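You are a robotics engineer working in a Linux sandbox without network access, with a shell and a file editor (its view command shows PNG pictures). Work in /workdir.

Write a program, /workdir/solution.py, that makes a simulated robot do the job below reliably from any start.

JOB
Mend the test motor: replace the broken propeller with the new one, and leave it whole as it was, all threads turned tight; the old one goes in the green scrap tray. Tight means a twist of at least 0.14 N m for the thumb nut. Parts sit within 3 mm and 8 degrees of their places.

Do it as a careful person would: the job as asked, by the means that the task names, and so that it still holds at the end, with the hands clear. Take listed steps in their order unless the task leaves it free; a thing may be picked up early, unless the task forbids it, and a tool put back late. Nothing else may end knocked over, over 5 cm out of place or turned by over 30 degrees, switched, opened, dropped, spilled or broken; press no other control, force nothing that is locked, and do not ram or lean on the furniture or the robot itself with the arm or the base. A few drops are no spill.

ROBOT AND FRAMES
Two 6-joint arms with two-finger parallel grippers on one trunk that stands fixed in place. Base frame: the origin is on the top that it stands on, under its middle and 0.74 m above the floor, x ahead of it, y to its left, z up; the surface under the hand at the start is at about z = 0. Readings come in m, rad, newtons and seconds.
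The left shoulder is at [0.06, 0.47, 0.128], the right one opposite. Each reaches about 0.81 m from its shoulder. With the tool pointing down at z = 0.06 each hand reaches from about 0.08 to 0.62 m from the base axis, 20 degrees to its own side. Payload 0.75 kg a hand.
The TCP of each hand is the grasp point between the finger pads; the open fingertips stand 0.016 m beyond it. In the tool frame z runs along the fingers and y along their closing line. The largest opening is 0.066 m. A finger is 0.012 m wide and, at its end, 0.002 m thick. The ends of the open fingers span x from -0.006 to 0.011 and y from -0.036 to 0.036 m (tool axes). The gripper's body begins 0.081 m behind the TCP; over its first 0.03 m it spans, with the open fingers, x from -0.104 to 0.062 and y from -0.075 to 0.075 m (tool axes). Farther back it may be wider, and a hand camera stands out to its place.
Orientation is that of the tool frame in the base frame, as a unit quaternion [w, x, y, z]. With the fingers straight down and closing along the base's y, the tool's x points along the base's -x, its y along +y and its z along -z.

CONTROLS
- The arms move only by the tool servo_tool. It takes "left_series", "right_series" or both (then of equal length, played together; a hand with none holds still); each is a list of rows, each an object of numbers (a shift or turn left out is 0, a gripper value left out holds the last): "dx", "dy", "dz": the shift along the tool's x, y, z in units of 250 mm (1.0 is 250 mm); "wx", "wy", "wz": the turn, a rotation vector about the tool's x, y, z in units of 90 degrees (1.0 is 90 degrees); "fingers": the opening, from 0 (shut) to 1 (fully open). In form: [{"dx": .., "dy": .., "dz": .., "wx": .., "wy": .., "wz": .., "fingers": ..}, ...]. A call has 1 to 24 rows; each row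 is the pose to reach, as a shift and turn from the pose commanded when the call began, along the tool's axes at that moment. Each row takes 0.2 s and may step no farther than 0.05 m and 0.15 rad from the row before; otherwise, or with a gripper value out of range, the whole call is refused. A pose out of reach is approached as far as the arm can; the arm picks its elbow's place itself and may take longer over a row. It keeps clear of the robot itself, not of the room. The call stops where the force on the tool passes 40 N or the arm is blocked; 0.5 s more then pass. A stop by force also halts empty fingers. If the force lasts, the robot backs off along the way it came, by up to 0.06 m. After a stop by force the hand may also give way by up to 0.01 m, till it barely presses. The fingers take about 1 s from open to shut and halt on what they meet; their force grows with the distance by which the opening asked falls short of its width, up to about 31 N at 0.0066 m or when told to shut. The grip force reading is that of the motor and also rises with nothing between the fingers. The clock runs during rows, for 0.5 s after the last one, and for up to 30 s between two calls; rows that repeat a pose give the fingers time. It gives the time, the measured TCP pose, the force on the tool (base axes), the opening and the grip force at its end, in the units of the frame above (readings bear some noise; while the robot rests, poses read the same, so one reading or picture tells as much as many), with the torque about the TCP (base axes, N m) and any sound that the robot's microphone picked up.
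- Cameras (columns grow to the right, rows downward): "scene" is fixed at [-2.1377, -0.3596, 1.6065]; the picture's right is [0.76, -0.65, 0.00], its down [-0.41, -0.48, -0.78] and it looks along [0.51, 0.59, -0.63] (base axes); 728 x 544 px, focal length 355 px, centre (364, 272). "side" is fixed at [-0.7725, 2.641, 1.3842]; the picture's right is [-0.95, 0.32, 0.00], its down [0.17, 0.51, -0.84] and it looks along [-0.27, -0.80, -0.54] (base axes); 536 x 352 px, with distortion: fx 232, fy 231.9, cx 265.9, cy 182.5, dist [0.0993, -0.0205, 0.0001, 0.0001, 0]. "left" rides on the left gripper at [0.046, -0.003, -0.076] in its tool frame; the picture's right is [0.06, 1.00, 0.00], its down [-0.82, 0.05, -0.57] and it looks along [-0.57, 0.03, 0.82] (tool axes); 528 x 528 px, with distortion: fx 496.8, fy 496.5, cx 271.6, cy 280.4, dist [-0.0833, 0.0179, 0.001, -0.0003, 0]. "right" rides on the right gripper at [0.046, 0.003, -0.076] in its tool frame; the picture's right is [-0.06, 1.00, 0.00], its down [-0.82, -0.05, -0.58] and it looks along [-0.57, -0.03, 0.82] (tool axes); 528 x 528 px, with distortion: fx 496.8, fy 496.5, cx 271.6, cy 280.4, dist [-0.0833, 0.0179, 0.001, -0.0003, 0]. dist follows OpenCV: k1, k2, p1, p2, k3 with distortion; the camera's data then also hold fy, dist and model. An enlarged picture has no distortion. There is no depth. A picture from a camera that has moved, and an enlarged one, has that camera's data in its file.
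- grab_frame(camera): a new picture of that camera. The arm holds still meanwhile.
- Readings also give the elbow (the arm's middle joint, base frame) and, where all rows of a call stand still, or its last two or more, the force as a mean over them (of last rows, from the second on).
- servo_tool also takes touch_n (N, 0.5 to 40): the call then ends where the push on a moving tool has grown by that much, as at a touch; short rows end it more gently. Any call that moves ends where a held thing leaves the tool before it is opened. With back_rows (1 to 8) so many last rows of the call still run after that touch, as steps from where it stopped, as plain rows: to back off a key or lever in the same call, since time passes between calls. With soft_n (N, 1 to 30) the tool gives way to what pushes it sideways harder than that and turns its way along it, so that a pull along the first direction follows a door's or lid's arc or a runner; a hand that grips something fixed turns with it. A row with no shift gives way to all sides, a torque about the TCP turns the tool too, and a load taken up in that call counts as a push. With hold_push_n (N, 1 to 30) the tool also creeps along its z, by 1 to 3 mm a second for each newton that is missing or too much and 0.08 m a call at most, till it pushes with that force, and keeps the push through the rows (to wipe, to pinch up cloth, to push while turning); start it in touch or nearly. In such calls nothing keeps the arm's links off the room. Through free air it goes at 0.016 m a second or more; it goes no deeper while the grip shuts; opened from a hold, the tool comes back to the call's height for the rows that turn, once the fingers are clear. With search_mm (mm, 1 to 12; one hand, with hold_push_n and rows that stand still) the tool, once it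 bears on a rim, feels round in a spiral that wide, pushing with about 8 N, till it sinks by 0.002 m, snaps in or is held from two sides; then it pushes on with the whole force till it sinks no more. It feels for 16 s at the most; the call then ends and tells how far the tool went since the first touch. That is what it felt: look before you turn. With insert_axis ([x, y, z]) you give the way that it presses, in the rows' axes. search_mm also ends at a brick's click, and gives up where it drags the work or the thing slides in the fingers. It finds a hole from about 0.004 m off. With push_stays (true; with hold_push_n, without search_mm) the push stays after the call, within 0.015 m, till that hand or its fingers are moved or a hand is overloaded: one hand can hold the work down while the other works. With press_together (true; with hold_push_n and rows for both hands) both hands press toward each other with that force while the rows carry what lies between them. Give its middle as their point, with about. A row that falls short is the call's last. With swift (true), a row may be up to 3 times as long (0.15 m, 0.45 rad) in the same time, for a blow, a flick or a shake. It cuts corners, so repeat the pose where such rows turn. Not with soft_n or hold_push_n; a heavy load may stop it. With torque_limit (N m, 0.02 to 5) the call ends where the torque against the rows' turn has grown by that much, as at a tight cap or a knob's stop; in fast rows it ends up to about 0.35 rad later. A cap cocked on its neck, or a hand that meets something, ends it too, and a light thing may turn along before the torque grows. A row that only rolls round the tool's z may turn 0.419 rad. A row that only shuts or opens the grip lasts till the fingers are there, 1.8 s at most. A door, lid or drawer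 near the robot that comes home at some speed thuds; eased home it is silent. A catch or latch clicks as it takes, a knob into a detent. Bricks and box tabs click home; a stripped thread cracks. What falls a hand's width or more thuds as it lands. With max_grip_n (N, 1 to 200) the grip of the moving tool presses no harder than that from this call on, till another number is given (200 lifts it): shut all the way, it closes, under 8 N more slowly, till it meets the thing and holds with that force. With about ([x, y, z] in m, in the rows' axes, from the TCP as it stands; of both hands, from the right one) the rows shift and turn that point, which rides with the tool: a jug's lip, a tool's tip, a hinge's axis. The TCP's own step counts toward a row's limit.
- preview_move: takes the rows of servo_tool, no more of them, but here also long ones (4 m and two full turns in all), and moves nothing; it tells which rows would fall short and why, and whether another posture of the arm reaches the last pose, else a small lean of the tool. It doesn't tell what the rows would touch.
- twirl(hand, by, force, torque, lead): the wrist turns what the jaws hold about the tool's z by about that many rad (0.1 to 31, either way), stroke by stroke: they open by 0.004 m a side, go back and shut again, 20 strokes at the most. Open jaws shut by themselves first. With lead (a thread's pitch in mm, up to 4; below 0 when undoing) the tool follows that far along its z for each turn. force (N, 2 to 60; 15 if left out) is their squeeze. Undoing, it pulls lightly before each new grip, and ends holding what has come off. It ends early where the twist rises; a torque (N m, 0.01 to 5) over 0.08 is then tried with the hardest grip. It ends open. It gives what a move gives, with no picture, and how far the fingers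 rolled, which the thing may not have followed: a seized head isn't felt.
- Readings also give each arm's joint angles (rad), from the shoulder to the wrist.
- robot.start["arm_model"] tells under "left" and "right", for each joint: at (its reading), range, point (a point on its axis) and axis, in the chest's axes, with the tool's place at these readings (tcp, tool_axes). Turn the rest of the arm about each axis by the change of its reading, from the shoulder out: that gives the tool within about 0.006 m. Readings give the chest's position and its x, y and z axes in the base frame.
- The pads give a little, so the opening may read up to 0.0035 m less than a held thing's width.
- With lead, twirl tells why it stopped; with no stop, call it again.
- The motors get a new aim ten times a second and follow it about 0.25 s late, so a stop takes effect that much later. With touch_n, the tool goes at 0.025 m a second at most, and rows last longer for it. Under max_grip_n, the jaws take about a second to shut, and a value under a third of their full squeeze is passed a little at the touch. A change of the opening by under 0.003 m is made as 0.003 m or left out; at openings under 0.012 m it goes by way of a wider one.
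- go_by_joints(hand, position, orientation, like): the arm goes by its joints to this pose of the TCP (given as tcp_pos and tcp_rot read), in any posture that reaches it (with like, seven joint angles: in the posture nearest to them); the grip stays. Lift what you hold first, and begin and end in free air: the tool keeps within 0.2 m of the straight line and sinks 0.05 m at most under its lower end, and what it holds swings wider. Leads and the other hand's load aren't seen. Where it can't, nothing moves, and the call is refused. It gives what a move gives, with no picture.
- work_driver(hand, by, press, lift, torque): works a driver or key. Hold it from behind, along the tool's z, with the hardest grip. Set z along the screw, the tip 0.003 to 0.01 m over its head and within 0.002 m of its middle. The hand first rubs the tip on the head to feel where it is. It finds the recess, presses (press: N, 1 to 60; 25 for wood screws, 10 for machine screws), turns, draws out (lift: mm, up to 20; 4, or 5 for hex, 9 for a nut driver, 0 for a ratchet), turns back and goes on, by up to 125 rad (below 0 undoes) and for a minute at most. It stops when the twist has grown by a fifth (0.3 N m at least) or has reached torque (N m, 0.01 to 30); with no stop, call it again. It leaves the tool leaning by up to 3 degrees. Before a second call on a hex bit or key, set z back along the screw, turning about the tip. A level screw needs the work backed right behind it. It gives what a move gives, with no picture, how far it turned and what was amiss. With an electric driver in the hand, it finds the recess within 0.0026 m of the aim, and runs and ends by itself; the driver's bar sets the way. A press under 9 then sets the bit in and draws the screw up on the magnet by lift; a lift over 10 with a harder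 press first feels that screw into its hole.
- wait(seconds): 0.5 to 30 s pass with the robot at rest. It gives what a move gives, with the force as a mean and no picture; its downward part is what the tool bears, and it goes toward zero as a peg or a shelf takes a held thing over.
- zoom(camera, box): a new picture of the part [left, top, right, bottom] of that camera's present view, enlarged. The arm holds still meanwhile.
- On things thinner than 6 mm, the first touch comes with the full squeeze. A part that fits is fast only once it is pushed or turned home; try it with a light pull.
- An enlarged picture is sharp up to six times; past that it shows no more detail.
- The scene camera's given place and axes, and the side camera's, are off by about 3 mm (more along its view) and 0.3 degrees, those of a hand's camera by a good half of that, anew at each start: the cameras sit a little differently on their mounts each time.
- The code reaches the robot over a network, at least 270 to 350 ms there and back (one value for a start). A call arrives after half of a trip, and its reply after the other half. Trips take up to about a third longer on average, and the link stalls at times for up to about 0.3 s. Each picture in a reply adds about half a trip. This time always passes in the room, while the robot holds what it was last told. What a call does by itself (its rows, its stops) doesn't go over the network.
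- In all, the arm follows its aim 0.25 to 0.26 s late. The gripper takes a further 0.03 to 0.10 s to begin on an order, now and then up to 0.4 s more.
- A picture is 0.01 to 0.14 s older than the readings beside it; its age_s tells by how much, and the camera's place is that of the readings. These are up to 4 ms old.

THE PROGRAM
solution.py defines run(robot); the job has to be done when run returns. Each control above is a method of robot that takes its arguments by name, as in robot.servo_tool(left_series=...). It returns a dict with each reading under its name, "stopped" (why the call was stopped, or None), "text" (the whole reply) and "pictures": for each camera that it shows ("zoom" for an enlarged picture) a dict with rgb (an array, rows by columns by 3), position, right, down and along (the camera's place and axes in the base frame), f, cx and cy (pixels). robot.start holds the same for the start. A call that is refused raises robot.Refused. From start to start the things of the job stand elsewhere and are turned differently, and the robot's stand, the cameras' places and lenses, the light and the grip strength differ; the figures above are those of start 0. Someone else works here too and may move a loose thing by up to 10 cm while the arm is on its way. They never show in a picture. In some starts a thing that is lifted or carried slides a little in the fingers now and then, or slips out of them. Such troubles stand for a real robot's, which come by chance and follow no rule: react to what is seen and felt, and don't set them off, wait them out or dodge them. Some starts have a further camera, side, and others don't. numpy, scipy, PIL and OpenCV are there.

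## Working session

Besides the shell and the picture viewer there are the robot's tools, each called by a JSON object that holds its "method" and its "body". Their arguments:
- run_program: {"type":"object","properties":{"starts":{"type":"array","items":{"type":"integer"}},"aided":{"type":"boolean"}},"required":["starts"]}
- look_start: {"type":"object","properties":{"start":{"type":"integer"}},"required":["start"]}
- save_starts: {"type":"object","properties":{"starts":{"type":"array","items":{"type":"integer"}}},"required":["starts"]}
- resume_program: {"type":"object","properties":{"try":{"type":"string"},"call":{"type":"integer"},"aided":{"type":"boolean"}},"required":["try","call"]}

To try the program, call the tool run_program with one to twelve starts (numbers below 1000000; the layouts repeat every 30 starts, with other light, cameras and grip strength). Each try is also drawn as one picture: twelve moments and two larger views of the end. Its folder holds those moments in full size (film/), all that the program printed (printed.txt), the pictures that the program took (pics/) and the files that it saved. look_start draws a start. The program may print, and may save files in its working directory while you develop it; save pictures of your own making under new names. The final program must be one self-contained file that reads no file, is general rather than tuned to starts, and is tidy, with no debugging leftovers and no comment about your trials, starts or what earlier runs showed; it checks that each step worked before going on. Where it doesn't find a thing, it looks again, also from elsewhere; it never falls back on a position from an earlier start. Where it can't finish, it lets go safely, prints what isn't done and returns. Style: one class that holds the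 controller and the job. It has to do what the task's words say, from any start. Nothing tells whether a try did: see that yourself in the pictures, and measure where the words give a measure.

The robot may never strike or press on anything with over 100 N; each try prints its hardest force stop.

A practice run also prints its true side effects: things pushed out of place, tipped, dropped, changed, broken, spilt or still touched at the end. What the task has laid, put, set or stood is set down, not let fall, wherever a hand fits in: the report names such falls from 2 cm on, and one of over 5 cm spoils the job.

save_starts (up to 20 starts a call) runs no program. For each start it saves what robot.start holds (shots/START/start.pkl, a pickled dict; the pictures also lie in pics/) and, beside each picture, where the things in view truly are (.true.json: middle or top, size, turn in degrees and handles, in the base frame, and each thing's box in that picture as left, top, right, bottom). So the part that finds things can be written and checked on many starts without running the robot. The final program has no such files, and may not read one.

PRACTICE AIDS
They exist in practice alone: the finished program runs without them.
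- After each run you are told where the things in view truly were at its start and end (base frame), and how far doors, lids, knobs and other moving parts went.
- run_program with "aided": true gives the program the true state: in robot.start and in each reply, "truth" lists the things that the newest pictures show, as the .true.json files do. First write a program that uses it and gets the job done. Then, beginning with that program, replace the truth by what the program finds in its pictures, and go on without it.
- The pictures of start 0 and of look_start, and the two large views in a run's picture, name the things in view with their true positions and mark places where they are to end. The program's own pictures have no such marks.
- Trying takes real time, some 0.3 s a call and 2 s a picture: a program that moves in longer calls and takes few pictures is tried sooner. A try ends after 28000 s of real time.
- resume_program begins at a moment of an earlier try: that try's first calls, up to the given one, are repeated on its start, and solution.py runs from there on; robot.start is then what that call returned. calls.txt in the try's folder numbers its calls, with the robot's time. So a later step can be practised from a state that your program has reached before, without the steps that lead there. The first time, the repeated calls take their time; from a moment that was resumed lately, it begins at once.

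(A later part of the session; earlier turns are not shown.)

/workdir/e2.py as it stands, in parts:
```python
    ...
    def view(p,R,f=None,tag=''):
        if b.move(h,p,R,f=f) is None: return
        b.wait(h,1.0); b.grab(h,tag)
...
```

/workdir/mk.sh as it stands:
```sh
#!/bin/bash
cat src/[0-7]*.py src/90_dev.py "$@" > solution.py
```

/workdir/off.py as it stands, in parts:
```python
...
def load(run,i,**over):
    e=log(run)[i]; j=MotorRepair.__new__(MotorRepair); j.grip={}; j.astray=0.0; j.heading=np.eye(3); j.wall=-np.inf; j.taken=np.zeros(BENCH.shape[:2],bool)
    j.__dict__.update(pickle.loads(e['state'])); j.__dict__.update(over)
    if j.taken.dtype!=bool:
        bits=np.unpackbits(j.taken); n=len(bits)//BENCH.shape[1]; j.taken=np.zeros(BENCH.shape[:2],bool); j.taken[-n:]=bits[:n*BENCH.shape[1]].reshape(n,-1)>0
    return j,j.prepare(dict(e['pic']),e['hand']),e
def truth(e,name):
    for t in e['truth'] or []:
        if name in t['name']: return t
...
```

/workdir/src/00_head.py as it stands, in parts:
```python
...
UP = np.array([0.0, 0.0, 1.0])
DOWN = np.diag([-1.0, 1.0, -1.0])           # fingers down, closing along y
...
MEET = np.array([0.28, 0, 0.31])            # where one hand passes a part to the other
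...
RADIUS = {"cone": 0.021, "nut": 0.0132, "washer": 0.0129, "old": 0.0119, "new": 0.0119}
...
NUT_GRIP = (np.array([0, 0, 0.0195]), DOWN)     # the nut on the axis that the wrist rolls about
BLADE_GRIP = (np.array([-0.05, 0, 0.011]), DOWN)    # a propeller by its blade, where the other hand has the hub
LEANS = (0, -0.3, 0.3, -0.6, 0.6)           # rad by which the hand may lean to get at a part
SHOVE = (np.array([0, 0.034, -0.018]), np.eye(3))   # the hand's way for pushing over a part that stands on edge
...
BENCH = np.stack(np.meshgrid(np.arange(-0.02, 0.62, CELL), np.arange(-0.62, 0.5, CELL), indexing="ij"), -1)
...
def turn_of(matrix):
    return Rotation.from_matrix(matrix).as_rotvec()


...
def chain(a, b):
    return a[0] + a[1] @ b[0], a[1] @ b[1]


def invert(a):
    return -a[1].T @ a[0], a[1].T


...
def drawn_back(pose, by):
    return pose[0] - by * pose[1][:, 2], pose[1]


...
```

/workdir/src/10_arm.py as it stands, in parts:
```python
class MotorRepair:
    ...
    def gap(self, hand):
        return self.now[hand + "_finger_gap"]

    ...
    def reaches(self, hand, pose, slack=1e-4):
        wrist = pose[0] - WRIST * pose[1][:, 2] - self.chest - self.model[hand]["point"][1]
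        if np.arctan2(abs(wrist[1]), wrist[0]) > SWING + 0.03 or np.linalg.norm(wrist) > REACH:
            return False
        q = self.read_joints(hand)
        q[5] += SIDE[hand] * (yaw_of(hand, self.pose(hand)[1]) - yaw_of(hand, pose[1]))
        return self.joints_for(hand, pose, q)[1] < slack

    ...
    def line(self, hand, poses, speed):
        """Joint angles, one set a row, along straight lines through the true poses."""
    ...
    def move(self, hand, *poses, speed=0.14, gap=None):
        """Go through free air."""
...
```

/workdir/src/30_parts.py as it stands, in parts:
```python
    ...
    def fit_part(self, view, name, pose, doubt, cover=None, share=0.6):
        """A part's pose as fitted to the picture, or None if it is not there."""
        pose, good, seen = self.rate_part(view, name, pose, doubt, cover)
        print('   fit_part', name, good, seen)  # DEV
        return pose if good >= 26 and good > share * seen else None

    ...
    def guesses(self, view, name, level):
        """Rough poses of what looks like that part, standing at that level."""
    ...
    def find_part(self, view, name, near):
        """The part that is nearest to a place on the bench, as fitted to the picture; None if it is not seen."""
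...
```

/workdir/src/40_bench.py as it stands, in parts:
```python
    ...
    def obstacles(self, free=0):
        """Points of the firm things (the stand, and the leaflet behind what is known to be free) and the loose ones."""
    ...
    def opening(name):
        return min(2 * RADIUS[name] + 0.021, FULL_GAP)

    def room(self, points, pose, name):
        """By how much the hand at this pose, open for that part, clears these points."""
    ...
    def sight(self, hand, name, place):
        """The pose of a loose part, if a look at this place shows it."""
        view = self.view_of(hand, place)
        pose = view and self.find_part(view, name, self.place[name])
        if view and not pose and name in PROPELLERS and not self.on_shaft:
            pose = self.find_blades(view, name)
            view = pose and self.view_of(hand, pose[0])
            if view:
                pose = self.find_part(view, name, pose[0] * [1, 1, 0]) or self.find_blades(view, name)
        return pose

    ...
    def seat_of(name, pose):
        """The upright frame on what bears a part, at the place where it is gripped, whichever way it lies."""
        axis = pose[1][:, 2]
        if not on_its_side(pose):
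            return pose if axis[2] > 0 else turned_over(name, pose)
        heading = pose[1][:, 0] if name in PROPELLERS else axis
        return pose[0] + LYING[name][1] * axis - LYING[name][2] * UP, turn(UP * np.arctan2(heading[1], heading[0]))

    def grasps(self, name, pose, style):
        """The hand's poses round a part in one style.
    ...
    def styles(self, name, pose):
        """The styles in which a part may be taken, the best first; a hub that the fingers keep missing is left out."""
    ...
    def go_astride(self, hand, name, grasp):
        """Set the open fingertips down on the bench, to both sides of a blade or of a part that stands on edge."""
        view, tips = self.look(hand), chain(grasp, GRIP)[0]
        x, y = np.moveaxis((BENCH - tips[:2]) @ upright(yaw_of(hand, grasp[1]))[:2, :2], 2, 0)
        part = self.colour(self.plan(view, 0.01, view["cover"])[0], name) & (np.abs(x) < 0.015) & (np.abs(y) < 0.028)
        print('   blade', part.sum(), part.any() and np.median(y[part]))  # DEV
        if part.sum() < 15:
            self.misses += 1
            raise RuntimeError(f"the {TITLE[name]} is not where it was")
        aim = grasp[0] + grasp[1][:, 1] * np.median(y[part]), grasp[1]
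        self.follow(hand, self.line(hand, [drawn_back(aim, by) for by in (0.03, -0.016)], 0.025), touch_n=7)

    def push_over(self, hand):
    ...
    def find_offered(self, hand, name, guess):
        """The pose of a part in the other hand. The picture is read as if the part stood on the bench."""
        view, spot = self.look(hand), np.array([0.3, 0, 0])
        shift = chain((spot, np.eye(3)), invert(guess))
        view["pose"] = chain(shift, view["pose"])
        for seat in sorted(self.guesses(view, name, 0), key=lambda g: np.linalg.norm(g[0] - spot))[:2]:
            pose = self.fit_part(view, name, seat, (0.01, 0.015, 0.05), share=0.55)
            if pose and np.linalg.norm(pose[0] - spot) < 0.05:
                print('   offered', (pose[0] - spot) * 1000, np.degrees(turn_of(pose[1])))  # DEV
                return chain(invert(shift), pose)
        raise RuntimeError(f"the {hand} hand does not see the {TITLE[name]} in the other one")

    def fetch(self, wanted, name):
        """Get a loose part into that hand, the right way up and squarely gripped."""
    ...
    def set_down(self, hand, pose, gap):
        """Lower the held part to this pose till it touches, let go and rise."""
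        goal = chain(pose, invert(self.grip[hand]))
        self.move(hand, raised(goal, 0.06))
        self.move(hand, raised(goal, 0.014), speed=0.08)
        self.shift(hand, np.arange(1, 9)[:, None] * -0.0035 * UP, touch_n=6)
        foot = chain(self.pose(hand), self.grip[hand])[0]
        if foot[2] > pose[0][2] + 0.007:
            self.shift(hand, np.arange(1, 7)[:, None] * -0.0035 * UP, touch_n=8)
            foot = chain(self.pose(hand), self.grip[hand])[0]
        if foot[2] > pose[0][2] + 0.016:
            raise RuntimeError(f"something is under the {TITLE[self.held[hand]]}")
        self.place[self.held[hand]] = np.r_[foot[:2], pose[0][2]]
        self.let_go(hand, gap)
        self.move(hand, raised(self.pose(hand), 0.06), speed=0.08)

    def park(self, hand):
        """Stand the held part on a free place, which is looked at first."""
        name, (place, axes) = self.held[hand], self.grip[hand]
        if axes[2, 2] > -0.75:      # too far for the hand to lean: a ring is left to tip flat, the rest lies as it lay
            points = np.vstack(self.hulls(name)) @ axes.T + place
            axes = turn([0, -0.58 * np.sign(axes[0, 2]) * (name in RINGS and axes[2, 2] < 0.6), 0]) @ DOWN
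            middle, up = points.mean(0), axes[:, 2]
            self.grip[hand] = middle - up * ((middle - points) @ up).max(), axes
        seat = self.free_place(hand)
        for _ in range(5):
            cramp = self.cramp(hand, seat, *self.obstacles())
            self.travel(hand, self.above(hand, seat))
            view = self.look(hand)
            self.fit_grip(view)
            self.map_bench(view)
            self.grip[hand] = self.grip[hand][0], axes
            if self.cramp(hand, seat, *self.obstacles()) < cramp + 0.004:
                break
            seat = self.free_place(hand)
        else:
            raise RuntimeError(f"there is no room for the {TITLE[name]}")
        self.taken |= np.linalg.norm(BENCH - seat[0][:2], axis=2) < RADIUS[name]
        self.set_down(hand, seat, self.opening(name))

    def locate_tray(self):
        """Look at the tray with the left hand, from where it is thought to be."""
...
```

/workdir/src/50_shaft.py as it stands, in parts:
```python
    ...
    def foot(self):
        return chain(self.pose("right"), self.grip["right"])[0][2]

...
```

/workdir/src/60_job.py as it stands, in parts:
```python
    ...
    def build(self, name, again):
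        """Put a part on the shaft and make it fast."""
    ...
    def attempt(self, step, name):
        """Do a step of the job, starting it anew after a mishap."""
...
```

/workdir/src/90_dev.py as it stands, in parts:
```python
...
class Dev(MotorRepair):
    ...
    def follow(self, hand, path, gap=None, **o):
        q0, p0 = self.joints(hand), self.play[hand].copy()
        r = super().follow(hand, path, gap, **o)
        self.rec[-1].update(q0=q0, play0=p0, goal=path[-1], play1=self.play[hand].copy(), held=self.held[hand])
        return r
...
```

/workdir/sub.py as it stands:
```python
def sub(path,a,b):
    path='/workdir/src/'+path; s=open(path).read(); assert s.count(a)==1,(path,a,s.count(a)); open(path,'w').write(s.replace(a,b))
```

View /workdir/v/a.png

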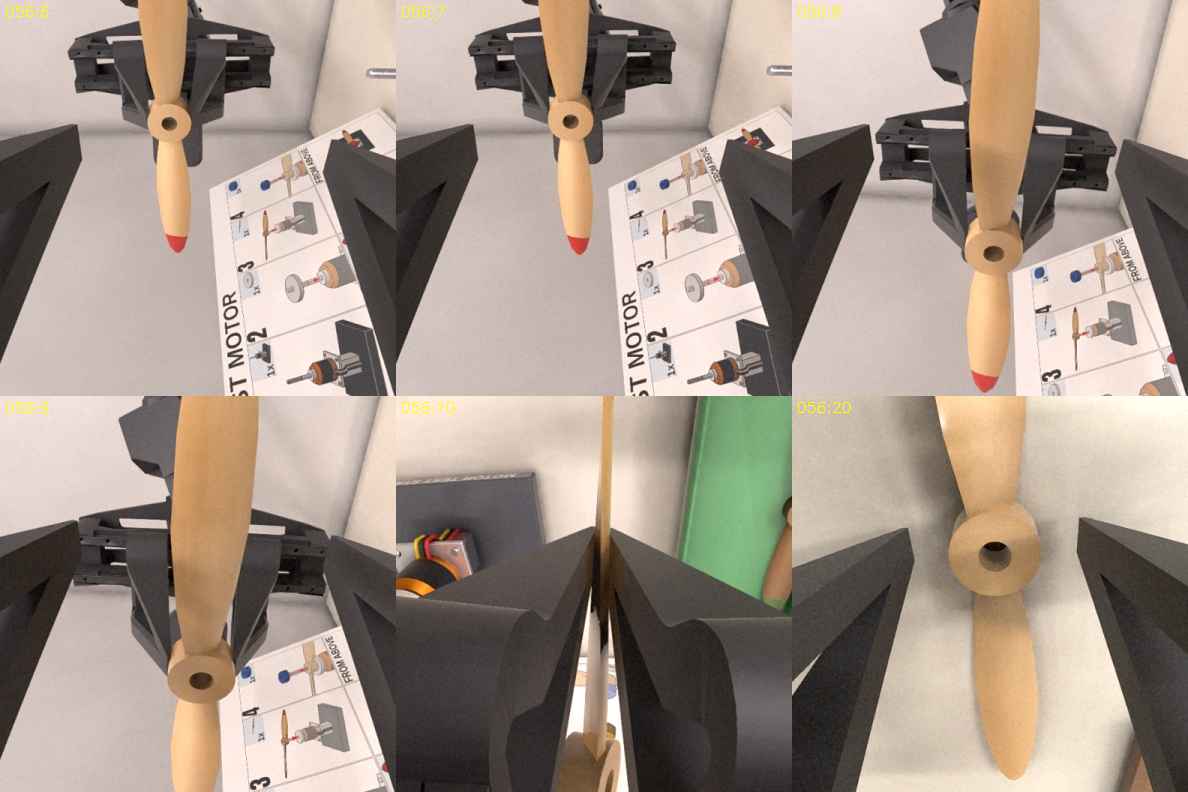

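```bash
cd /workdir; grep -v "fit_part" runs/055_start44/trace.txt | sed -n '/PICK right new (0.3/,/PICK right new (0, 0, 0) 0.0/p' | cut -c1-175 | sed -e 's/ q=\[[^]]*\]//' | sed -n 12,48p; grep -l "offered" runs/*/trace.txt
```

```text
#163 [342] servo r6  p=[-105.   -97.7  111.4] r=[  26.8    0.8 -173.5] F=[0.8, 0.1, -2.7] Tz=0.02 gap=21.9 gf=32.6 j7=-1.887 
#164 [348] servo r24  p=[-108.7 -125.2  258.3] r=[ 0.1  0.5 52.8] F=[0.5, 1.4, -2.4] Tz=0.01 gap=21.9 gf=33.3 j7=0.103 
#165 [350] servo r9  p=[-111.9 -136.8  311. ] r=[ 0.4 -0.1 -0.2] F=[-1.9, -4.6, -4.1] Tz=0.05 gap=21.9 gf=33.2 j7=1.019 
#166 [353] servo l9  p=[-108.6  230.5  308.2] r=[ 0.7  0.1 -0.1] F=[-2.6, 4.4, -3.8] Tz=-0.04 gap=65.9 gf=0.0 j7=0.932 
#167 [357] servo r14  p=[-57.9  16.6 307.6] r=[88.8 13.6 13.5] F=[-3.3, -3.3, -0.6] Tz=-0.04 gap=21.9 gf=32.7 j7=-0.284 
#168 [361] servo l14  p=[-112.9  114.1  309.9] r=[-89.6   0.   -0.3] F=[0.5, -0.8, 2.4] Tz=0.06 gap=65.9 gf=0.0 j7=-0.494 
#169 look 45
   offered [-5.06 -0.78 -1.34] [-1.51  4.31 -0.52]
#170 [364] servo l4  p=[-111.4   80.4  308.7] r=[-91.6   2.9  -3.3] F=[-3.2, 3.7, -0.4] Tz=0.03 gap=65.9 gf=0.3 j7=-0.529 
#171 look 46
   offered [ 1.01 -0.4   0.17] [ 0.04  0.36 -0.02]
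#172 [366] servo l3  p=[-112.3   55.8  309.9] r=[-91.7   3.3  -4.4] F=[-2.8, 4.3, -1.0] Tz=-0.06 gap=65.9 gf=0.0 j7=-0.527 
#173 look 47
   offered [0.12 0.05 0.37] [ 0.46 -0.79 -0.03]
#174 [368] servo l3  p=[-115.4   36.   310. ] r=[-90.9   2.6  -3.3] F=[-2.8, 4.0, -0.8] Tz=-0.1 gap=65.9 gf=0.2 j7=-0.527 
#175 [370] servo l2 {'max_grip_n': 200} p=[-116.2   35.1  309.6] r=[-90.6   2.7  -3.3] F=[-3.4, 3.8, 0.3] Tz=0.1 gap=19.0 gf=32.9 j7=-0.513 
#176 [372] servo r2  p=[-57.2  18.  309.6] r=[89.3 13.6 13.5] F=[-1.9, -1.5, -1.3] Tz=0.08 gap=65.9 gf=0.1 j7=-0.288 
#177 [374] servo r4  p=[-37.1 -42.4 308.3] r=[89.2 13.6 13.3] F=[4.4, 3.6, -0.3] Tz=-0.13 gap=65.9 gf=0.1 j7=-0.297 
#178 [375] servo l4  p=[-112.4   93.9  308.8] r=[-90.9   2.7  -3.4] F=[3.6, -4.0, -0.2] Tz=0.07 gap=0.0 gf=29.1 j7=-0.51 
#179 [379] servo r14  p=[-113.2 -133.4  309.9] r=[ 0.2 -0.1  0.2] F=[-2.2, -3.9, -3.9] Tz=0.04 gap=65.9 gf=0.0 j7=1.018 
#180 [383] servo l14  p=[-110.4  233.4  309.9] r=[-0.1  0.2  0.3] F=[-1.6, 4.4, -3.0] Tz=-0.08 gap=0.0 gf=29.2 j7=0.934 
#181 [387] servo r7  p=[-111.7 -218.1  251. ] r=[ 0.1  0.2 -0. ] F=[3.2, 3.5, 2.6] Tz=-0.03 gap=65.9 gf=0.0 j7=0.857 
#182 [390] servo l9  p=[-153.9   97.   220.2] r=[ 0.2 -0.2 -0.1] F=[-1.6, 6.4, -1.9] Tz=-0.05 gap=0.0 gf=29.0 j7=1.201 
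#183 look 48
   grip False new [-50.  -0.  11.] lean [0. 0.] yaw 0.0
   TRUTH new propeller [0.286, 0.055, 0.241] yaw 180.0 tilt 69 [0.196, 0.286]
#184 [393] servo l6  p=[-208.2   96.3   72.9] r=[ 0.1  0.  -0.4] F=[1.4, -1.0, 0.5] Tz=-0.07 gap=0.0 gf=29.2 j7=1.312 
#185 [394] servo l3  p=[-209.8   98.8   25.3] r=[-0.   0.1 -0. ] F=[0.6, 0.1, 1.7] Tz=-0.07 gap=0.0 gf=29.3 j7=1.318 
#186 [396] servo l8 {'touch_n': 6} p=[-209.7   98.5   18.3] r=[-0.1  0.1 -0. ] F=[-0.2, 0.2, 1.9] Tz=0.01 gap=0.0 gf=29.8 j7=1.318 stopped in row 
#187 [398] servo l6 {'touch_n': 8} p=[-209.8   97.7   18.3] r=[-0.5  0.   0. ] F=[0.1, -0.7, -0.1] Tz=0.02 gap=0.0 gf=29.5 j7=1.318 stopped in row
#188 [399] servo l2  p=[-209.2   97.6   18.5] r=[-0.4 -0.1 -0.1] F=[0.8, -2.5, 0.5] Tz=-0.01 gap=45.0 gf=0.0 j7=1.318 
#189 [401] servo l4  p=[-209.7   99.6   74.9] r=[0.4 0.2 0.1] F=[0.3, -0.2, -2.2] Tz=-0.05 gap=45.0 gf=0.0 j7=1.319 
#190 [406] servo l19  p=[-172.5  354.7  270.8] r=[-1.   0.1 -0. ] F=[-0.4, -0.6, -2.4] Tz=0.02 gap=45.0 gf=0.1 j7=0.791 
#191 [410] servo r17  p=[-160.6   94.6  178.8] r=[-0.2 -0.4  0.5] F=[-1.4, -4.1, -0.4] Tz=-0.06 gap=65.9 gf=0.1 j7=1.326 
#192 [412] servo r2  p=[-188.4   96.6  166.9] r=[ 0.  11.4  0. ] F=[1.7, 4.9, 1.3] Tz=0.06 gap=65.9 gf=0.0 j7=1.386 
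#193 look 49
   tips 0 26
runs/035_start1/trace.txt
runs/041_start18/trace.txt
runs/041_start19/trace.txt
runs/041_start22/trace.txt
runs/049_start18/trace.txt
runs/049_start19/trace.txt
runs/049_start20/trace.txt
runs/052_start29/trace.txt
runs/055_start22/trace.txt
runs/055_start44/trace.txt
runs/056_start41/trace.txt
```

```bash
cd /workdir; cat > /tmp/ed.py <<'E'
import sys; sys.path.insert(0,'/workdir')
from sub import sub
sub('00_head.py','''BLADE_GRIP = (np.array([-0.05, 0, 0.011]), DOWN)    # a propeller by its blade, where the other hand has the hub
''','''# A propeller by the edges of a blade, where the other hand has the hub. The fingers close along the blade's pitch.
BLADE_GRIP = (np.array([-0.05, 0.0015, 0.011]), DOWN @ Rotation.from_rotvec([0.31, 0, 0]).as_matrix())
''')
sub('40_bench.py','''        for seat in sorted(self.guesses(view, name, 0), key=lambda g: np.linalg.norm(g[0] - spot))[:2]:
            pose = self.fit_part(view, name, seat, (0.01, 0.015, 0.05), share=0.55)
            if pose and np.linalg.norm(pose[0] - spot) < 0.05:
                print('   offered', (pose[0] - spot) * 1000, np.degrees(turn_of(pose[1])))  # DEV
                return chain(invert(shift), pose)
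''','''        for level in (0, -0.025, 0.02, -0.05):
            for seat in sorted(self.guesses(view, name, level), key=lambda g: np.linalg.norm(g[0] - spot))[:2]:
                pose = self.fit_part(view, name, seat, (0.01, 0.015, 0.05), share=0.55)
                if pose and np.linalg.norm(pose[0] - spot) < 0.07:
                    print('   offered', (pose[0] - spot) * 1000, np.degrees(turn_of(pose[1])))  # DEV
                    return chain(invert(shift), pose)
''')
sub('40_bench.py','''        self.taken |= np.linalg.norm(BENCH - seat[0][:2], axis=2) < RADIUS[name]
        self.set_down(hand, seat, self.opening(name))
''','''        self.set_down(hand, seat, self.opening(name))
        self.taken |= np.linalg.norm(BENCH - seat[0][:2], axis=2) < RADIUS[name]
''')
sub('40_bench.py','''        if foot[2] > pose[0][2] + 0.016:
''','''        if foot[2] > pose[0][2] + 0.016 and self.gap(hand) > 0.012:     # a blade held by its faces may hang down
''')
E
python3 /tmp/ed.py; cat > x41.py <<'E'
from off import *
import io,contextlib
for i in (6,7,21,22,23):
    j,v,e=load('056',i); j.look=lambda h:v
    meet = MEET, np.array([[-1, 0, 0], np.cross([0,-1,0], [-1, 0, 0]), [0,-1,0]]).T
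    part=chain(meet,(np.array([-0.05,0,0.011]),DOWN))
    with contextlib.redirect_stdout(io.StringIO()) as f:
        try: j.find_offered('left','new',part)
        except RuntimeError as x: print(x)
    print(i,f.getvalue().replace('\n','|')[-200:])
    print(j.error['left'].round(3),j.error['right'].round(3))
E
python3 x41.py
```

```text
6    fit_part new 70 76|   offered [-21.13 -18.96 -40.57] [-2.85  8.96  2.94]|
[ 0.    0.01 -0.01  0.06  0.07  0.06  0.   -0.02  0.01] [ 0.02 -0.   -0.   -0.05 -0.01  0.01 -0.01  0.   -0.  ]
7    fit_part new 70 74|   offered [-22.97 -17.59 -36.53] [-3.06  8.97  3.19]|
[ 0.    0.01 -0.01  0.06  0.07  0.06  0.   -0.02  0.01] [ 0.02 -0.   -0.   -0.05 -0.01  0.01 -0.01  0.   -0.  ]
21    fit_part new 69 74|   offered [-23.91 -20.22 -37.88] [-3.07  8.38  2.8 ]|
[ 0.    0.01 -0.01  0.06  0.07  0.06  0.   -0.02  0.01] [ 0.02 -0.   -0.   -0.05 -0.01  0.01 -0.01  0.   -0.  ]
22    fit_part new 66 73|   offered [-26.5  -20.33 -37.22] [-3.38  8.7   2.56]|
[ 0.    0.01 -0.01  0.06  0.07  0.06  0.   -0.02  0.01] [ 0.02 -0.   -0.   -0.05 -0.01  0.01 -0.01  0.   -0.  ]
23    fit_part new 72 74|   offered [-26.28 -17.6  -37.68] [-3.2   7.94  2.81]|
[ 0.    0.01 -0.01  0.06  0.07  0.06  0.   -0.02  0.01] [ 0.02 -0.   -0.   -0.05 -0.01  0.01 -0.01  0.   -0.  ]
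```

```bash
cd /workdir; cat > x42.py <<'E'
from off import *
import io,contextlib
run='055_start34'
for i in range(19,40):
    j,v,e=load(run,i); t=truth(e,'thumb')
    with contextlib.redirect_stdout(io.StringIO()) as f: p=j.find_part(v,'nut',j.place['nut'])
    if not p: continue
    h=e['hand']; seat=j.seat_of('nut',p)[0]
    print(i,h,((v['pose'][0]-j.stand)*1000).round(),((seat-j.stand)*1000).round(),p[1][:,2],j.stand,t and t['centre'])
    for fix in (0,1):
        if fix:
            eye=v['pose'][0]; mid=seat+UP*0.0132; k=(eye[2]-0.0132)/(eye[2]-mid[2]); p=(p[0]+(mid-eye)*(k-1),p[1]); seat=j.seat_of('nut',p)[0]; print('  fixed',((seat-j.stand)*1000).round())
        firm,loose=j.obstacles(seat[0]-j.stand[0]+RADIUS['nut'])
        for s in j.styles('nut',p):
            for g in j.grasps('nut',p,s):
                way=[g,drawn_back(g,0.1*any(s[:2]))]+[chain(g,SHOVE)]*s[3]
                r=[j.room(firm,w,'nut') for w in way]; k=[j.reaches(h,w) for w in way]
                if min(r)>-0.004: print('    ',s,np.round(np.array(r)*1000),k)
E
python3 x42.py | head -50
```

```text
19 right [-96.   2. 275.] [151. -29. -17.] [-0.01  0.98 -0.19] [ 0.39 -0.04 -0.  ] [0.525, -0.068, 0.013]
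     (0, 0, 0, True) [3. 3. 8.] [False, False, np.False_]
     (-0.3, 0, 0, True) [ 3. 18. 13.] [np.True_, np.True_, np.False_]
  fixed [136. -27.  -0.]
     (0, 0, 0, True) [4. 4. 4.] [False, False, np.True_]
     (-0.3, 0, 0, True) [8. 8. 8.] [np.True_, np.True_, np.True_]
20 right [-130.    2.  275.] [156. -28. -25.] [-0.01  0.98 -0.19] [ 0.39 -0.04 -0.  ] [0.525, -0.068, 0.013]
     (0, 0, 0, True) [1. 1. 3.] [False, False, np.False_]
     (-0.3, 0, 0, True) [ 1. 20.  7.] [np.True_, np.True_, np.False_]
  fixed [131. -26.  -0.]
     (0, 0, 0, True) [-0. -0. -0.] [False, False, np.True_]
     (-0.3, 0, 0, True) [4. 8. 4.] [np.True_, np.True_, np.True_]
22 right [-127. -142.  272.] [155. -12. -25.] [-0.37  0.91  0.18] [ 0.39 -0.04 -0.  ] [0.525, -0.068, 0.013]
  fixed [130. -23.   0.]
```

```bash
cd /workdir; cat > /tmp/ed.py <<'E'
import sys; sys.path.insert(0,'/workdir')
from sub import sub
sub('40_bench.py','''        pose = view and self.find_part(view, name, self.place[name])
        if view and not pose''','''        pose = view and self.find_part(view, name, self.place[name])
        if pose and self.seat_of(name, pose)[0][2] < -0.01:     # under the bench: its distance was misjudged
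            ray = view["pose"][0] - pose[0]
            return pose[0] - ray * self.seat_of(name, pose)[0][2] / ray[2], pose[1]
        if view and not pose''')
E
python3 /tmp/ed.py
cat > res.py <<'E'
def experiment(robot):
    t = robot.start['clock']
    run, look, call, name = min([(722.9, '055_start41', 98, 329, 'new'), (735.4, '055_start44', 86, 328, 'cone'), (169.8, '055_start34', 19, 79, 'nut')], key=lambda c: abs(c[0] - t))[1:]
    j = Dev.load(robot, f'/workdir/runs/{run}/log.pkl', look); j.ncall = call
    if name == 'cone': j.attempt(lambda n, a: j.build(n, True), name)
    else: j.attempt(lambda n, a: j.fetch('right', n), name)
    j.look('right'); j.truth(name)
E
./mk.sh res.py
```

```text
(no output)
```

{"method": "resume_program", "body": {"try": "055_start41", "call": 329, "aided": true}}

```text
start 41: the program ran to its end; ended at 847 s after 57 calls; force stops 0; side effects: ms prop is still touched; ms broken was dropped, not set down; picture: runs/057_start41/film.png
truly, at the start (base frame, m): drive plate middle [0.34, -0.09, 0.111], turned -90.0 degrees; new propeller middle [0.317, -0.211, 0.03], turned -4.0 degrees; spinner cone middle [0.34, -0.09, 0.154], turned -90.0 degrees; broken propeller middle [0.34, -0.083, 0.119], turned -90.0 degrees; scrap top [0.3, 0.14, 0.004], turned -90.0 degrees; green scrap tray middle [0.3, 0.14, 0.018], turned -90.0 degrees; motor test stand middle [0.34, -0.09, 0.079], turned -90.0 degrees; peg block middle [0.317, -0.211, 0.016], turned -4.0 degrees; leaflet middle [0.575, -0.118, 0.133], turned -88.0 degrees; radio receiver middle [0.39, 0.31, 0.01], turned -93.0 degrees
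truly, at the end (base frame, m): new propeller middle [0.239, 0.027, 0.03], turned 4.0 degrees; spinner cone middle [0.184, -0.107, 0.026], turned -38.0 degrees; broken propeller middle [0.298, 0.173, 0.01], turned 2.0 degrees; scrap top [0.3, 0.14, 0.004], turned -90.0 degrees; green scrap tray middle [0.3, 0.14, 0.018], turned -90.0 degrees; motor test stand middle [0.345, -0.093, 0.079], turned -86.0 degrees; peg block middle [0.317, -0.217, 0.016], turned -2.0 degrees; radio receiver middle [0.39, 0.31, 0.01], turned -93.0 degrees; small parts board middle [0.21, 0.522, 0.012], turned -90.0 degrees; radio bay middle [0.37, 0.52, 0.041], turned -90.0 degrees; leaflet middle [0.575, -0.118, 0.133], turned -88.0 degrees; leaflet middle [0.584, 0.52, 0.133], turned -90.0 degrees
```

{"method": "resume_program", "body": {"try": "055_start34", "call": 79, "aided": true}}

```text
start 34: the program ran to its end; ended at 428 s after 127 calls; force stops 0; side effects: ms nut is still touched; picture: runs/058_start34/film.png
truly, at the start (base frame, m): drive plate middle [0.39, -0.04, 0.111], turned -90.0 degrees; new propeller middle [0.436, -0.25, 0.03], turned -17.0 degrees; spinner cone middle [0.39, -0.04, 0.154], turned -90.0 degrees; broken propeller middle [0.39, -0.033, 0.119], turned -90.0 degrees; scrap top [0.35, 0.19, 0.004], turned -90.0 degrees; motor test stand middle [0.39, -0.04, 0.079], turned -90.0 degrees; green scrap tray middle [0.35, 0.19, 0.018], turned -90.0 degrees; peg block middle [0.436, -0.25, 0.016], turned -17.0 degrees; receiver pack middle [0.32, 0.36, 0.015], turned -86.0 degrees; leaflet middle [0.636, 0.028, 0.133], turned -91.0 degrees; radio receiver middle [0.44, 0.36, 0.01], turned -93.0 degrees
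truly, at the end (base frame, m): new propeller middle [0.436, -0.25, 0.03], turned -17.0 degrees; thumb nut middle [0.222, 0.058, 0.03], turned -56.0 degrees; spinner cone middle [0.236, -0.059, 0.026], turned -90.0 degrees; broken propeller middle [0.391, -0.035, 0.119], turned -92.0 degrees; green scrap tray middle [0.35, 0.19, 0.018], turned -90.0 degrees; motor test stand middle [0.391, -0.041, 0.079], turned -92.0 degrees; receiver pack middle [0.32, 0.36, 0.015], turned -86.0 degrees; clamp bar middle [0.26, 0.49, 0.022], turned -90.0 degrees; radio receiver middle [0.44, 0.36, 0.01], turned -93.0 degrees; small parts board middle [0.26, 0.573, 0.012], turned -90.0 degrees; peg block middle [0.436, -0.25, 0.016], turned -17.0 degrees; leaflet middle [0.637, 0.028, 0.133], turned -91.0 degrees; radio bay middle [0.42, 0.57, 0.041], turned -90.0 degrees
Trouble: the right hand cannot reach [ 0.52 -0.04  0.02].
Trouble: the right hand fell short of [ 0.51 -0.04  0.05].
```

{"method": "resume_program", "body": {"try": "055_start44", "call": 328, "aided": true}}

```text
start 44: the program ran to its end; ended at 896 s after 72 calls; force stops 0; side effects: none; picture: runs/059_start44/film.png
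truly, at the start (base frame, m): drive plate middle [0.39, -0.04, 0.111], turned -90.0 degrees; new propeller middle [0.305, -0.228, 0.03], turned -12.0 degrees; spinner cone middle [0.39, -0.04, 0.154], turned -90.0 degrees; broken propeller middle [0.39, -0.033, 0.119], turned -90.0 degrees; scrap top [0.35, 0.19, 0.004], turned -90.0 degrees; motor test stand middle [0.39, -0.04, 0.079], turned -90.0 degrees; peg block middle [0.305, -0.228, 0.016], turned -12.0 degrees; green scrap tray middle [0.35, 0.19, 0.018], turned -90.0 degrees; receiver pack middle [0.32, 0.36, 0.015], turned -86.0 degrees; leaflet middle [0.623, -0.099, 0.133], turned -94.0 degrees; radio receiver middle [0.44, 0.36, 0.01], turned -93.0 degrees
truly, at the end (base frame, m): drive plate middle [0.389, -0.04, 0.111], turned -87.0 degrees; new propeller middle [0.39, -0.04, 0.119], turned 94.0 degrees; spinner cone middle [0.39, -0.04, 0.154], turned 15.0 degrees; broken propeller middle [0.343, 0.191, 0.01], turned 0.0 degrees; scrap top [0.35, 0.19, 0.004], turned -90.0 degrees; motor test stand middle [0.39, -0.04, 0.079], turned -90.0 degrees; peg block middle [0.304, -0.23, 0.016], turned -12.0 degrees; receiver pack middle [0.32, 0.36, 0.015], turned -86.0 degrees; green scrap tray middle [0.35, 0.19, 0.018], turned -90.0 degrees; leaflet middle [0.623, -0.099, 0.133], turned -94.0 degrees; clamp bar middle [0.26, 0.49, 0.022], turned -90.0 degrees; radio receiver middle [0.44, 0.36, 0.01], turned -93.0 degrees; small parts board middle [0.26, 0.572, 0.012], turned -90.0 degrees; radio bay middle [0.42, 0.57, 0.041], turned -90.0 degrees
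```

```bash
cd /workdir; grep -v "fit_part" runs/057_start41/trace.txt | sed -e 's/ q=\[[^]]*\]//' | cut -c1-140 | sed -n '/offered/,$p' | head -42; echo; grep "PICK\|Trouble\|offered\|blade" runs/058_start34/trace.txt;  sed -e 's/ q=\[[^]]*\]//' runs/058_start34/trace.txt | cut -c1-150 | head -32
```

```text
   offered [-20.29 -30.66 -30.62] [-2.16 10.12  0.94]
#356 [788] servo l7  p=[-69.3 108.7 330.6] r=[-92.1  10.5  -4.1] F=[-2.2, 3.0, -1.3] Tz=0.1 gap=65.9 gf=0.0 j7=-0.51 stops so far: 2
#357 look 7
   offered [2.11 5.05 0.94] [-0.01  1.12  0.08]
#358 [790] servo l3  p=[-70.3  84.6 327.1] r=[-91.9  11.8  -4.4] F=[-2.1, 4.0, -0.4] Tz=-0.02 gap=65.9 gf=0.0 j7=-0.501 stops so far: 2
#359 look 8
   offered [2.07 0.46 0.22] [ 0.01 -0.17  0.09]
#360 [792] servo l2  p=[-71.7  67.4 328.2] r=[-91.8  11.7  -4.7] F=[-3.1, 2.8, 0.2] Tz=-0.01 gap=65.9 gf=0.0 j7=-0.501 stops so far: 2
#361 [794] servo l2 {'max_grip_n': 200} p=[-70.5  66.  327.8] r=[-91.9  11.4  -4.8] F=[-2.0, 4.4, -0.7] Tz=0.08 gap=21.0 gf=32.9 j7=-0.508 s
#362 [796] servo r2  p=[ -5.5  78.7 307.2] r=[107.9  -0.2  -0.4] F=[-1.0, -1.7, 0.0] Tz=0.04 gap=65.9 gf=0.0 j7=-0.834 stops so far: 2
#363 [798] servo r4  p=[ -4.4  18.8 306.1] r=[107.7   0.2  -0.7] F=[2.6, 3.7, -0.8] Tz=-0.04 gap=65.9 gf=0.1 j7=-0.796 stops so far: 2
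#364 [800] servo l4  p=[-71.7 126.6 329.1] r=[-91.9  11.7  -5.3] F=[2.8, -5.0, -0.8] Tz=0.1 gap=21.0 gf=33.2 j7=-0.501 stops so far: 2
#365 [804] servo r16  p=[-60.  -97.7 310. ] r=[ 0.3 -0.2  0.2] F=[-2.5, -4.9, -4.0] Tz=0.02 gap=65.9 gf=0.1 j7=0.867 stops so far: 2
#366 [808] servo l14  p=[-58.5 282.9 311.5] r=[-0.4  0.2  0.2] F=[-2.1, 4.5, -3.7] Tz=-0.08 gap=21.0 gf=32.7 j7=0.812 stops so far: 2
#367 [811] servo r5  p=[ -58.3 -156.4  251.1] r=[ 0.1 -0.2 -0.1] F=[3.9, 3.7, 2.3] Tz=-0.04 gap=65.9 gf=0.0 j7=0.75 stops so far: 2
#368 [814] servo l9  p=[-98.4 111.3 216.9] r=[ 0.9 -0.  -0. ] F=[-1.3, 5.6, -3.7] Tz=-0.03 gap=21.0 gf=33.3 j7=1.121 stops so far: 2
#369 look 9
   grip True new [-50.12   1.91   9.92] lean [  0.76 -17.78] yaw 0.4
   TRUTH new propeller [0.299, 0.033, 0.206] yaw -2.0 tilt 15 [0.19, 0.221]
#370 [816] servo l6  p=[-155.5  106.3   71.7] r=[-0.1 -0.3 -0.1] F=[0.4, -0.3, 1.0] Tz=-0.04 gap=21.0 gf=32.3 j7=1.244 stops so far: 2
#371 [818] servo l3  p=[-157.4  107.4   25.3] r=[0.1 0.1 0.2] F=[1.1, 0.7, 9.4] Tz=0.03 gap=21.0 gf=33.6 j7=1.248 stops so far: 2
#372 [820] servo l8 {'touch_n': 6} p=[-157.3  107.3   25.2] r=[-0.3  0.   0.2] F=[0.2, 2.2, 2.0] Tz=0.04 gap=21.0 gf=33.1 j7=1.248 stops so 
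#373 [821] servo l6 {'touch_n': 8} p=[-158.1  106.6   25.3] r=[-0.5  0.2  0.3] F=[-0.8, 1.2, -0.8] Tz=0.03 gap=21.0 gf=33.0 j7=1.248 stops s
#374 [823] servo l2  p=[-157.6  105.8   26.3] r=[-0.6 -0.1  0.3] F=[0.9, -1.5, 0.7] Tz=0.0 gap=44.7 gf=0.0 j7=1.25 stops so far: 2
#375 [824] servo l4  p=[-157.1  108.7   81.5] r=[0.5 0.2 0.3] F=[0.1, -0.1, -2.3] Tz=0.01 gap=44.9 gf=0.1 j7=1.248 stops so far: 2
#376 [830] servo l20  p=[-121.6  416.5  269.8] r=[-1.8 -0.2 -0.2] F=[-1.0, -0.9, -2.7] Tz=0.04 gap=44.9 gf=0.0 j7=0.599 stops so far: 2
#377 [834] servo r14  p=[-136.1  109.9  192.6] r=[-1.3 11.4 -0.2] F=[-4.7, -8.6, -3.3] Tz=-0.05 gap=65.9 gf=0.0 j7=1.239 stops so far: 2
#378 look 10
   tips 0 28
   find_part new 73 78 way 0 68 66
   PICK right new (0, 0, 0, False) 0.0
#379 [837] servo r10  p=[-99.  126.4  52.6] r=[ 0.2 -0.   3.8] F=[0.5, 1.3, 1.3] Tz=0.01 gap=44.9 gf=0.0 j7=1.134 stops so far: 2
#380 look 11
   tips 0 25
   find_part new 66 66 way 0 66 56
#381 [841] servo r5 {'touch_n': 12} p=[-107.9  125.    26.5] r=[0.1 0.  3.8] F=[0.4, 1.4, 0.2] Tz=0.01 gap=44.9 gf=0.1 j7=1.148 stops so far
#382 look 12
#383 [843] servo r2  p=[-102.6  124.2   18.9] r=[0.3 0.4 3.7] F=[-0.1, 0.4, 0.9] Tz=-0.05 gap=44.9 gf=0.0 j7=1.136 stops so far: 2
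#384 [844] servo r2 {'max_grip_n': 200} p=[-102.6  124.2   18.7] r=[0.3 0.4 3.7] F=[0.5, 1.1, 2.5] Tz=-0.09 gap=21.8 gf=32.6 j7=1.136 stops 
#385 [846] servo r4  p=[-103.8  121.2   41.4] r=[-0.8  0.8  3.7] F=[0.1, -0.2, -3.0] Tz=-0.02 gap=21.8 gf=33.0 j7=1.136 stops so far: 2
#386 look 13
   TRUTH new propeller [0.239, 0.027, 0.03] yaw 4.0 tilt 1 [0.023, 0.036]

   PICK right nut (-0.3, 0, 0, True) 100.0
   blade 146 5.959258613402586e-05
   PICK right nut (-0.3, 0, 0, True) 95.0
   blade 158 0.0008364304534446167
   PICK right nut (-0.3, 0, 0, True) 96.0
   blade 155 0.0009130220264642598
   PICK right nut (-0.3, 0, 0, True) 93.0
   blade 157 0.001204123392594658
   PICK right nut (-0.3, 0, 0, True) 94.0
   blade 156 0.001873733439432381
   PICK right nut (-0.3, 0, 0, True) 93.0
   blade 157 0.001894205655946448
   PICK right nut (-0.3, 0, 0, True) 96.0
   blade 158 0.001277221945762073
   PICK right nut (-0.3, 0, 0, False) 180.0
Trouble: the right hand cannot reach [ 0.52 -0.04  0.02].
   PICK right nut (-0.3, 0, 0, False) 180.0
Trouble: the right hand fell short of [ 0.51 -0.04  0.05].
   offered [ 0.28 -3.6  -2.28] [ 1.08 -2.2  -0.  ]
   offered [ 0.03  1.37 -2.95] [2.78 2.02 0.  ]
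   offered [-0.5   0.36 -0.3 ] [-1.27  3.22  0.  ]
   PICK right nut (0, 0, 0, False) 0.0
#80 [172] servo r4  p=[-83.   -0.2 199.8] r=[-0.3 -0.1 -0.2] F=[5.0, 7.3, 1.6] Tz=0.07 gap=66.0 gf=0.0 j7=1.061 
#81 look 0
   find_part nut 52 59 way 5 -40 35
   PICK right nut (-0.3, 0, 0, True) 100.0
#82 [177] servo r11  p=[108.2 -23.6 118.7] r=[  0.4 -16.3  -1. ] F=[7.9, 8.3, 0.7] Tz=0.09 gap=47.0 gf=0.0 j7=0.85 
#83 [179] servo r6  p=[125.2 -24.3  62.5] r=[  0.2 -18.   -1. ] F=[1.3, 1.5, 2.0] Tz=0.03 gap=47.0 gf=0.0 j7=0.871 
#84 look 1
   blade 146 5.959258613402586e-05
#85 [181] servo r13 {'touch_n': 7} p=[125.2 -26.3  59.3] r=[ -0.6 -17.3  -1.1] F=[-5.7, -5.0, -0.9] Tz=0.0 gap=47.0 gf=0.1 j7=0.867 stopped in row 3 (
#86 [184] servo r11  p=[123.6   6.3  76.2] r=[ -0.4 -17.   -1.1] F=[-2.6, -4.1, -0.1] Tz=-0.02 gap=47.0 gf=0.0 j7=0.845 
#87 [186] servo r4  p=[115.2   5.5  95.3] r=[ -0.8 -16.7  -1.3] F=[1.4, 1.4, -1.4] Tz=-0.04 gap=47.0 gf=0.1 j7=0.843 
#88 [188] servo r4  p=[105.4 -22.2 123.2] r=[  0.1 -17.6  -0.7] F=[7.2, 8.3, 0.2] Tz=-0.01 gap=47.0 gf=0.1 j7=0.862 
#89 [190] servo r7  p=[  0.1 -28.3 203.8] r=[ 0.2 -0.5 -0.1] F=[6.6, 7.6, 2.6] Tz=0.01 gap=47.0 gf=0.0 j7=0.892 
#90 look 2
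   find_part nut 56 58 way 6 -38 44
   PICK right nut (-0.3, 0, 0, True) 95.0
#91 [194] servo r7  p=[105.6 -27.5 116.6] r=[  1.4 -16.5   6.4] F=[7.4, 8.2, 0.0] Tz=-0.02 gap=47.0 gf=0.1 j7=0.721 
#92 [196] servo r6  p=[124.  -25.9  63.2] r=[  0.9 -17.8   5.8] F=[-1.2, 0.1, 2.2] Tz=0.07 gap=47.0 gf=0.1 j7=0.744 
#93 look 3
   blade 158 0.0008364304534446167
#94 [199] servo r13 {'touch_n': 7} p=[124.2 -25.9  59.4] r=[  1.  -17.5   6.1] F=[5.4, 5.0, 0.9] Tz=0.03 gap=47.0 gf=0.0 j7=0.737 stopped in row 2 (ri
#95 [202] servo r11  p=[114.2   6.4  77.3] r=[  0.7 -17.4   6.1] F=[-7.0, -8.1, -1.1] Tz=0.03 gap=47.0 gf=0.1 j7=0.759 
#96 [204] servo r4  p=[106.5   5.3  99.4] r=[  0.5 -17.1   5.8] F=[3.9, 4.4, -1.5] Tz=-0.02 gap=47.0 gf=0.1 j7=0.761 
#97 [205] servo r4  p=[104.7 -26.8 121.7] r=[  0.6 -17.3   6.2] F=[7.5, 8.0, 1.1] Tz=-0.06 gap=47.0 gf=0.0 j7=0.733 
#98 [208] servo r7  p=[ -1.9 -25.4 201.9] r=[ 0.  -0.1  0.4] F=[6.9, 7.9, 3.4] Tz=0.05 gap=47.0 gf=0.0 j7=0.89 
#99 look 4
   find_part nut 57 59 way 4 -44 45
   PICK right nut (-0.3, 0, 0, True) 96.0
#100 [212] servo r7  p=[104.8 -28.9 118.9] r=[  1.  -16.8   5.3] F=[7.0, 7.8, 1.5] Tz=-0.02 gap=47.0 gf=0.1 j7=0.745 
#101 [214] servo r6  p=[125.7 -26.4  62.1] r=[  1.1 -17.3   5.3] F=[-6.9, -6.2, -0.4] Tz=-0.02 gap=47.0 gf=0.1 j7=0.745 
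#102 look 5
   blade 155 0.0009130220264642598
```

```bash
cd /workdir; cat > /tmp/ed.py <<'E'
import sys; sys.path.insert(0,'/workdir')
from sub import sub
sub('40_bench.py','''        self.follow(hand, self.line(hand, [drawn_back(aim, by) for by in (0.03, -0.016)], 0.025), touch_n=7)
''','''        self.move(hand, drawn_back(aim, 0.03), speed=0.04)
        for _ in range(3):                      # the joints' friction may pass for a touch
            if self.pose(hand)[0][2] > aim[0][2] + 0.004:
                self.follow(hand, self.line(hand, [drawn_back(aim, -0.016)], 0.025), touch_n=7)
''')
E
python3 /tmp/ed.py; cp -r src src_bak8; ./mk.sh res.py; sed -n 246,281p src/20_see.py; sed -n 1,12p src/30_parts.py
```

```text
        hand = view["hand"]
        back, bound = invert(self.mount[hand]), 3.5 * np.sqrt(np.diag(self.pose_doubt(hand)))
        believed, (place, axes) = chain(view["pose"], back), chain(camera, back)
        spin = turn_of(believed[1] @ axes.T @ self.heading.T)[2]
        if abs(spin) > bound[5]:
            self.heading = turn(UP * spin) @ self.heading
            print('   STAND TURNED', np.degrees(spin), np.degrees(bound[5]))  # DEV
        foot = (believed[0] - self.heading @ place) * [1, 1, 0]
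        if self.stand is None or (np.abs(foot - self.stand) > bound[:3]).any():
            print('   STAND AT', foot * 1000, bound[:2] * 1000)  # DEV
            self.stand = foot
        view["pose"] = chain((self.stand, self.heading), camera)
        self.learn_error(hand, view["read"], chain(view["pose"], back))

    def track(self, view):
        """Correct the hand's pose by the stand in this picture; False if it is not clearly seen."""
        guess = self.seen_from_stand(view)
        camera, good, seen = self.fit_stand(view, guess, (0.003, 0.01), (12, 7, 4, 2.5))
        print('   track', good, seen, np.round(gap_between(guess, camera) * [1e3, 1e3, 1e3, 57.3, 57.3, 57.3], 2))  # DEV
        if good < 25 or good < 0.6 * seen:
            return False
        self.accept(view, camera)
        return True

    def find_stand(self, view):
        """Find the stand anywhere in the picture, by its dark base."""
        rgb, seen = self.plan(view, BASE[3], view["cover"])
        pose, score = self.find_box((rgb.max(2) < 95) & seen, seen, 2 * np.array(BASE[:2]))
        if score < 500:
            return False
        camera, good, seen = self.search_stand(view, chain(invert(pose), view["pose"]))
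        print('   find_stand', pose[0], np.degrees(turn_of(pose[1])[2]), score, good, seen)  # DEV
        if good < 70 or good < 0.65 * seen:
            return False
        self.accept(view, camera)
        return True

    # ------------------------------------------------------------------- the parts

    @staticmethod
    def colour(rgb, name):
        """Which pixels have the colour of that thing."""
        r, g, b = np.moveaxis(rgb + 2, -1, 0)
        if name == "cone":
            return (g < 0.52 * r) & (b < 0.55 * r) & (r > 30)
        if name == "nut":
            return (b < 0.52 * g) & (g > 0.66 * r) & (g < 0.95 * r) & (r > 30)
        if name == "washer":
```

{"method": "resume_program", "body": {"try": "055_start34", "call": 79, "aided": true}}

```text
start 34: the program ran to its end; ended at 487 s after 147 calls; force stops 0; side effects: ms nut is still touched; picture: runs/060_start34/film.png
truly, at the start (base frame, m): drive plate middle [0.39, -0.04, 0.111], turned -90.0 degrees; new propeller middle [0.436, -0.25, 0.03], turned -17.0 degrees; spinner cone middle [0.39, -0.04, 0.154], turned -90.0 degrees; broken propeller middle [0.39, -0.033, 0.119], turned -90.0 degrees; scrap top [0.35, 0.19, 0.004], turned -90.0 degrees; motor test stand middle [0.39, -0.04, 0.079], turned -90.0 degrees; green scrap tray middle [0.35, 0.19, 0.018], turned -90.0 degrees; peg block middle [0.436, -0.25, 0.016], turned -17.0 degrees; receiver pack middle [0.32, 0.36, 0.015], turned -86.0 degrees; leaflet middle [0.636, 0.028, 0.133], turned -91.0 degrees; radio receiver middle [0.44, 0.36, 0.01], turned -93.0 degrees
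truly, at the end (base frame, m): drive plate middle [0.392, -0.041, 0.111], turned -91.0 degrees; thumb nut middle [0.227, 0.059, 0.029], turned -57.0 degrees; spinner cone middle [0.236, -0.059, 0.026], turned -90.0 degrees; broken propeller middle [0.392, -0.035, 0.119], turned -91.0 degrees; green scrap tray middle [0.35, 0.19, 0.018], turned -90.0 degrees; motor test stand middle [0.391, -0.041, 0.079], turned -92.0 degrees; receiver pack middle [0.32, 0.36, 0.015], turned -86.0 degrees; clamp bar middle [0.26, 0.49, 0.022], turned -90.0 degrees; radio receiver middle [0.44, 0.36, 0.01], turned -93.0 degrees; small parts board middle [0.26, 0.573, 0.012], turned -90.0 degrees; peg block middle [0.436, -0.25, 0.016], turned -17.0 degrees; leaflet middle [0.637, 0.028, 0.133], turned -91.0 degrees; radio bay middle [0.42, 0.57, 0.041], turned -90.0 degrees
Trouble: no hand can get at the thumb nut.
Trouble: the None hand gets no good grip on the thumb nut.
Trouble: the right hand fell short of [0.22 0.07 0.17].
```

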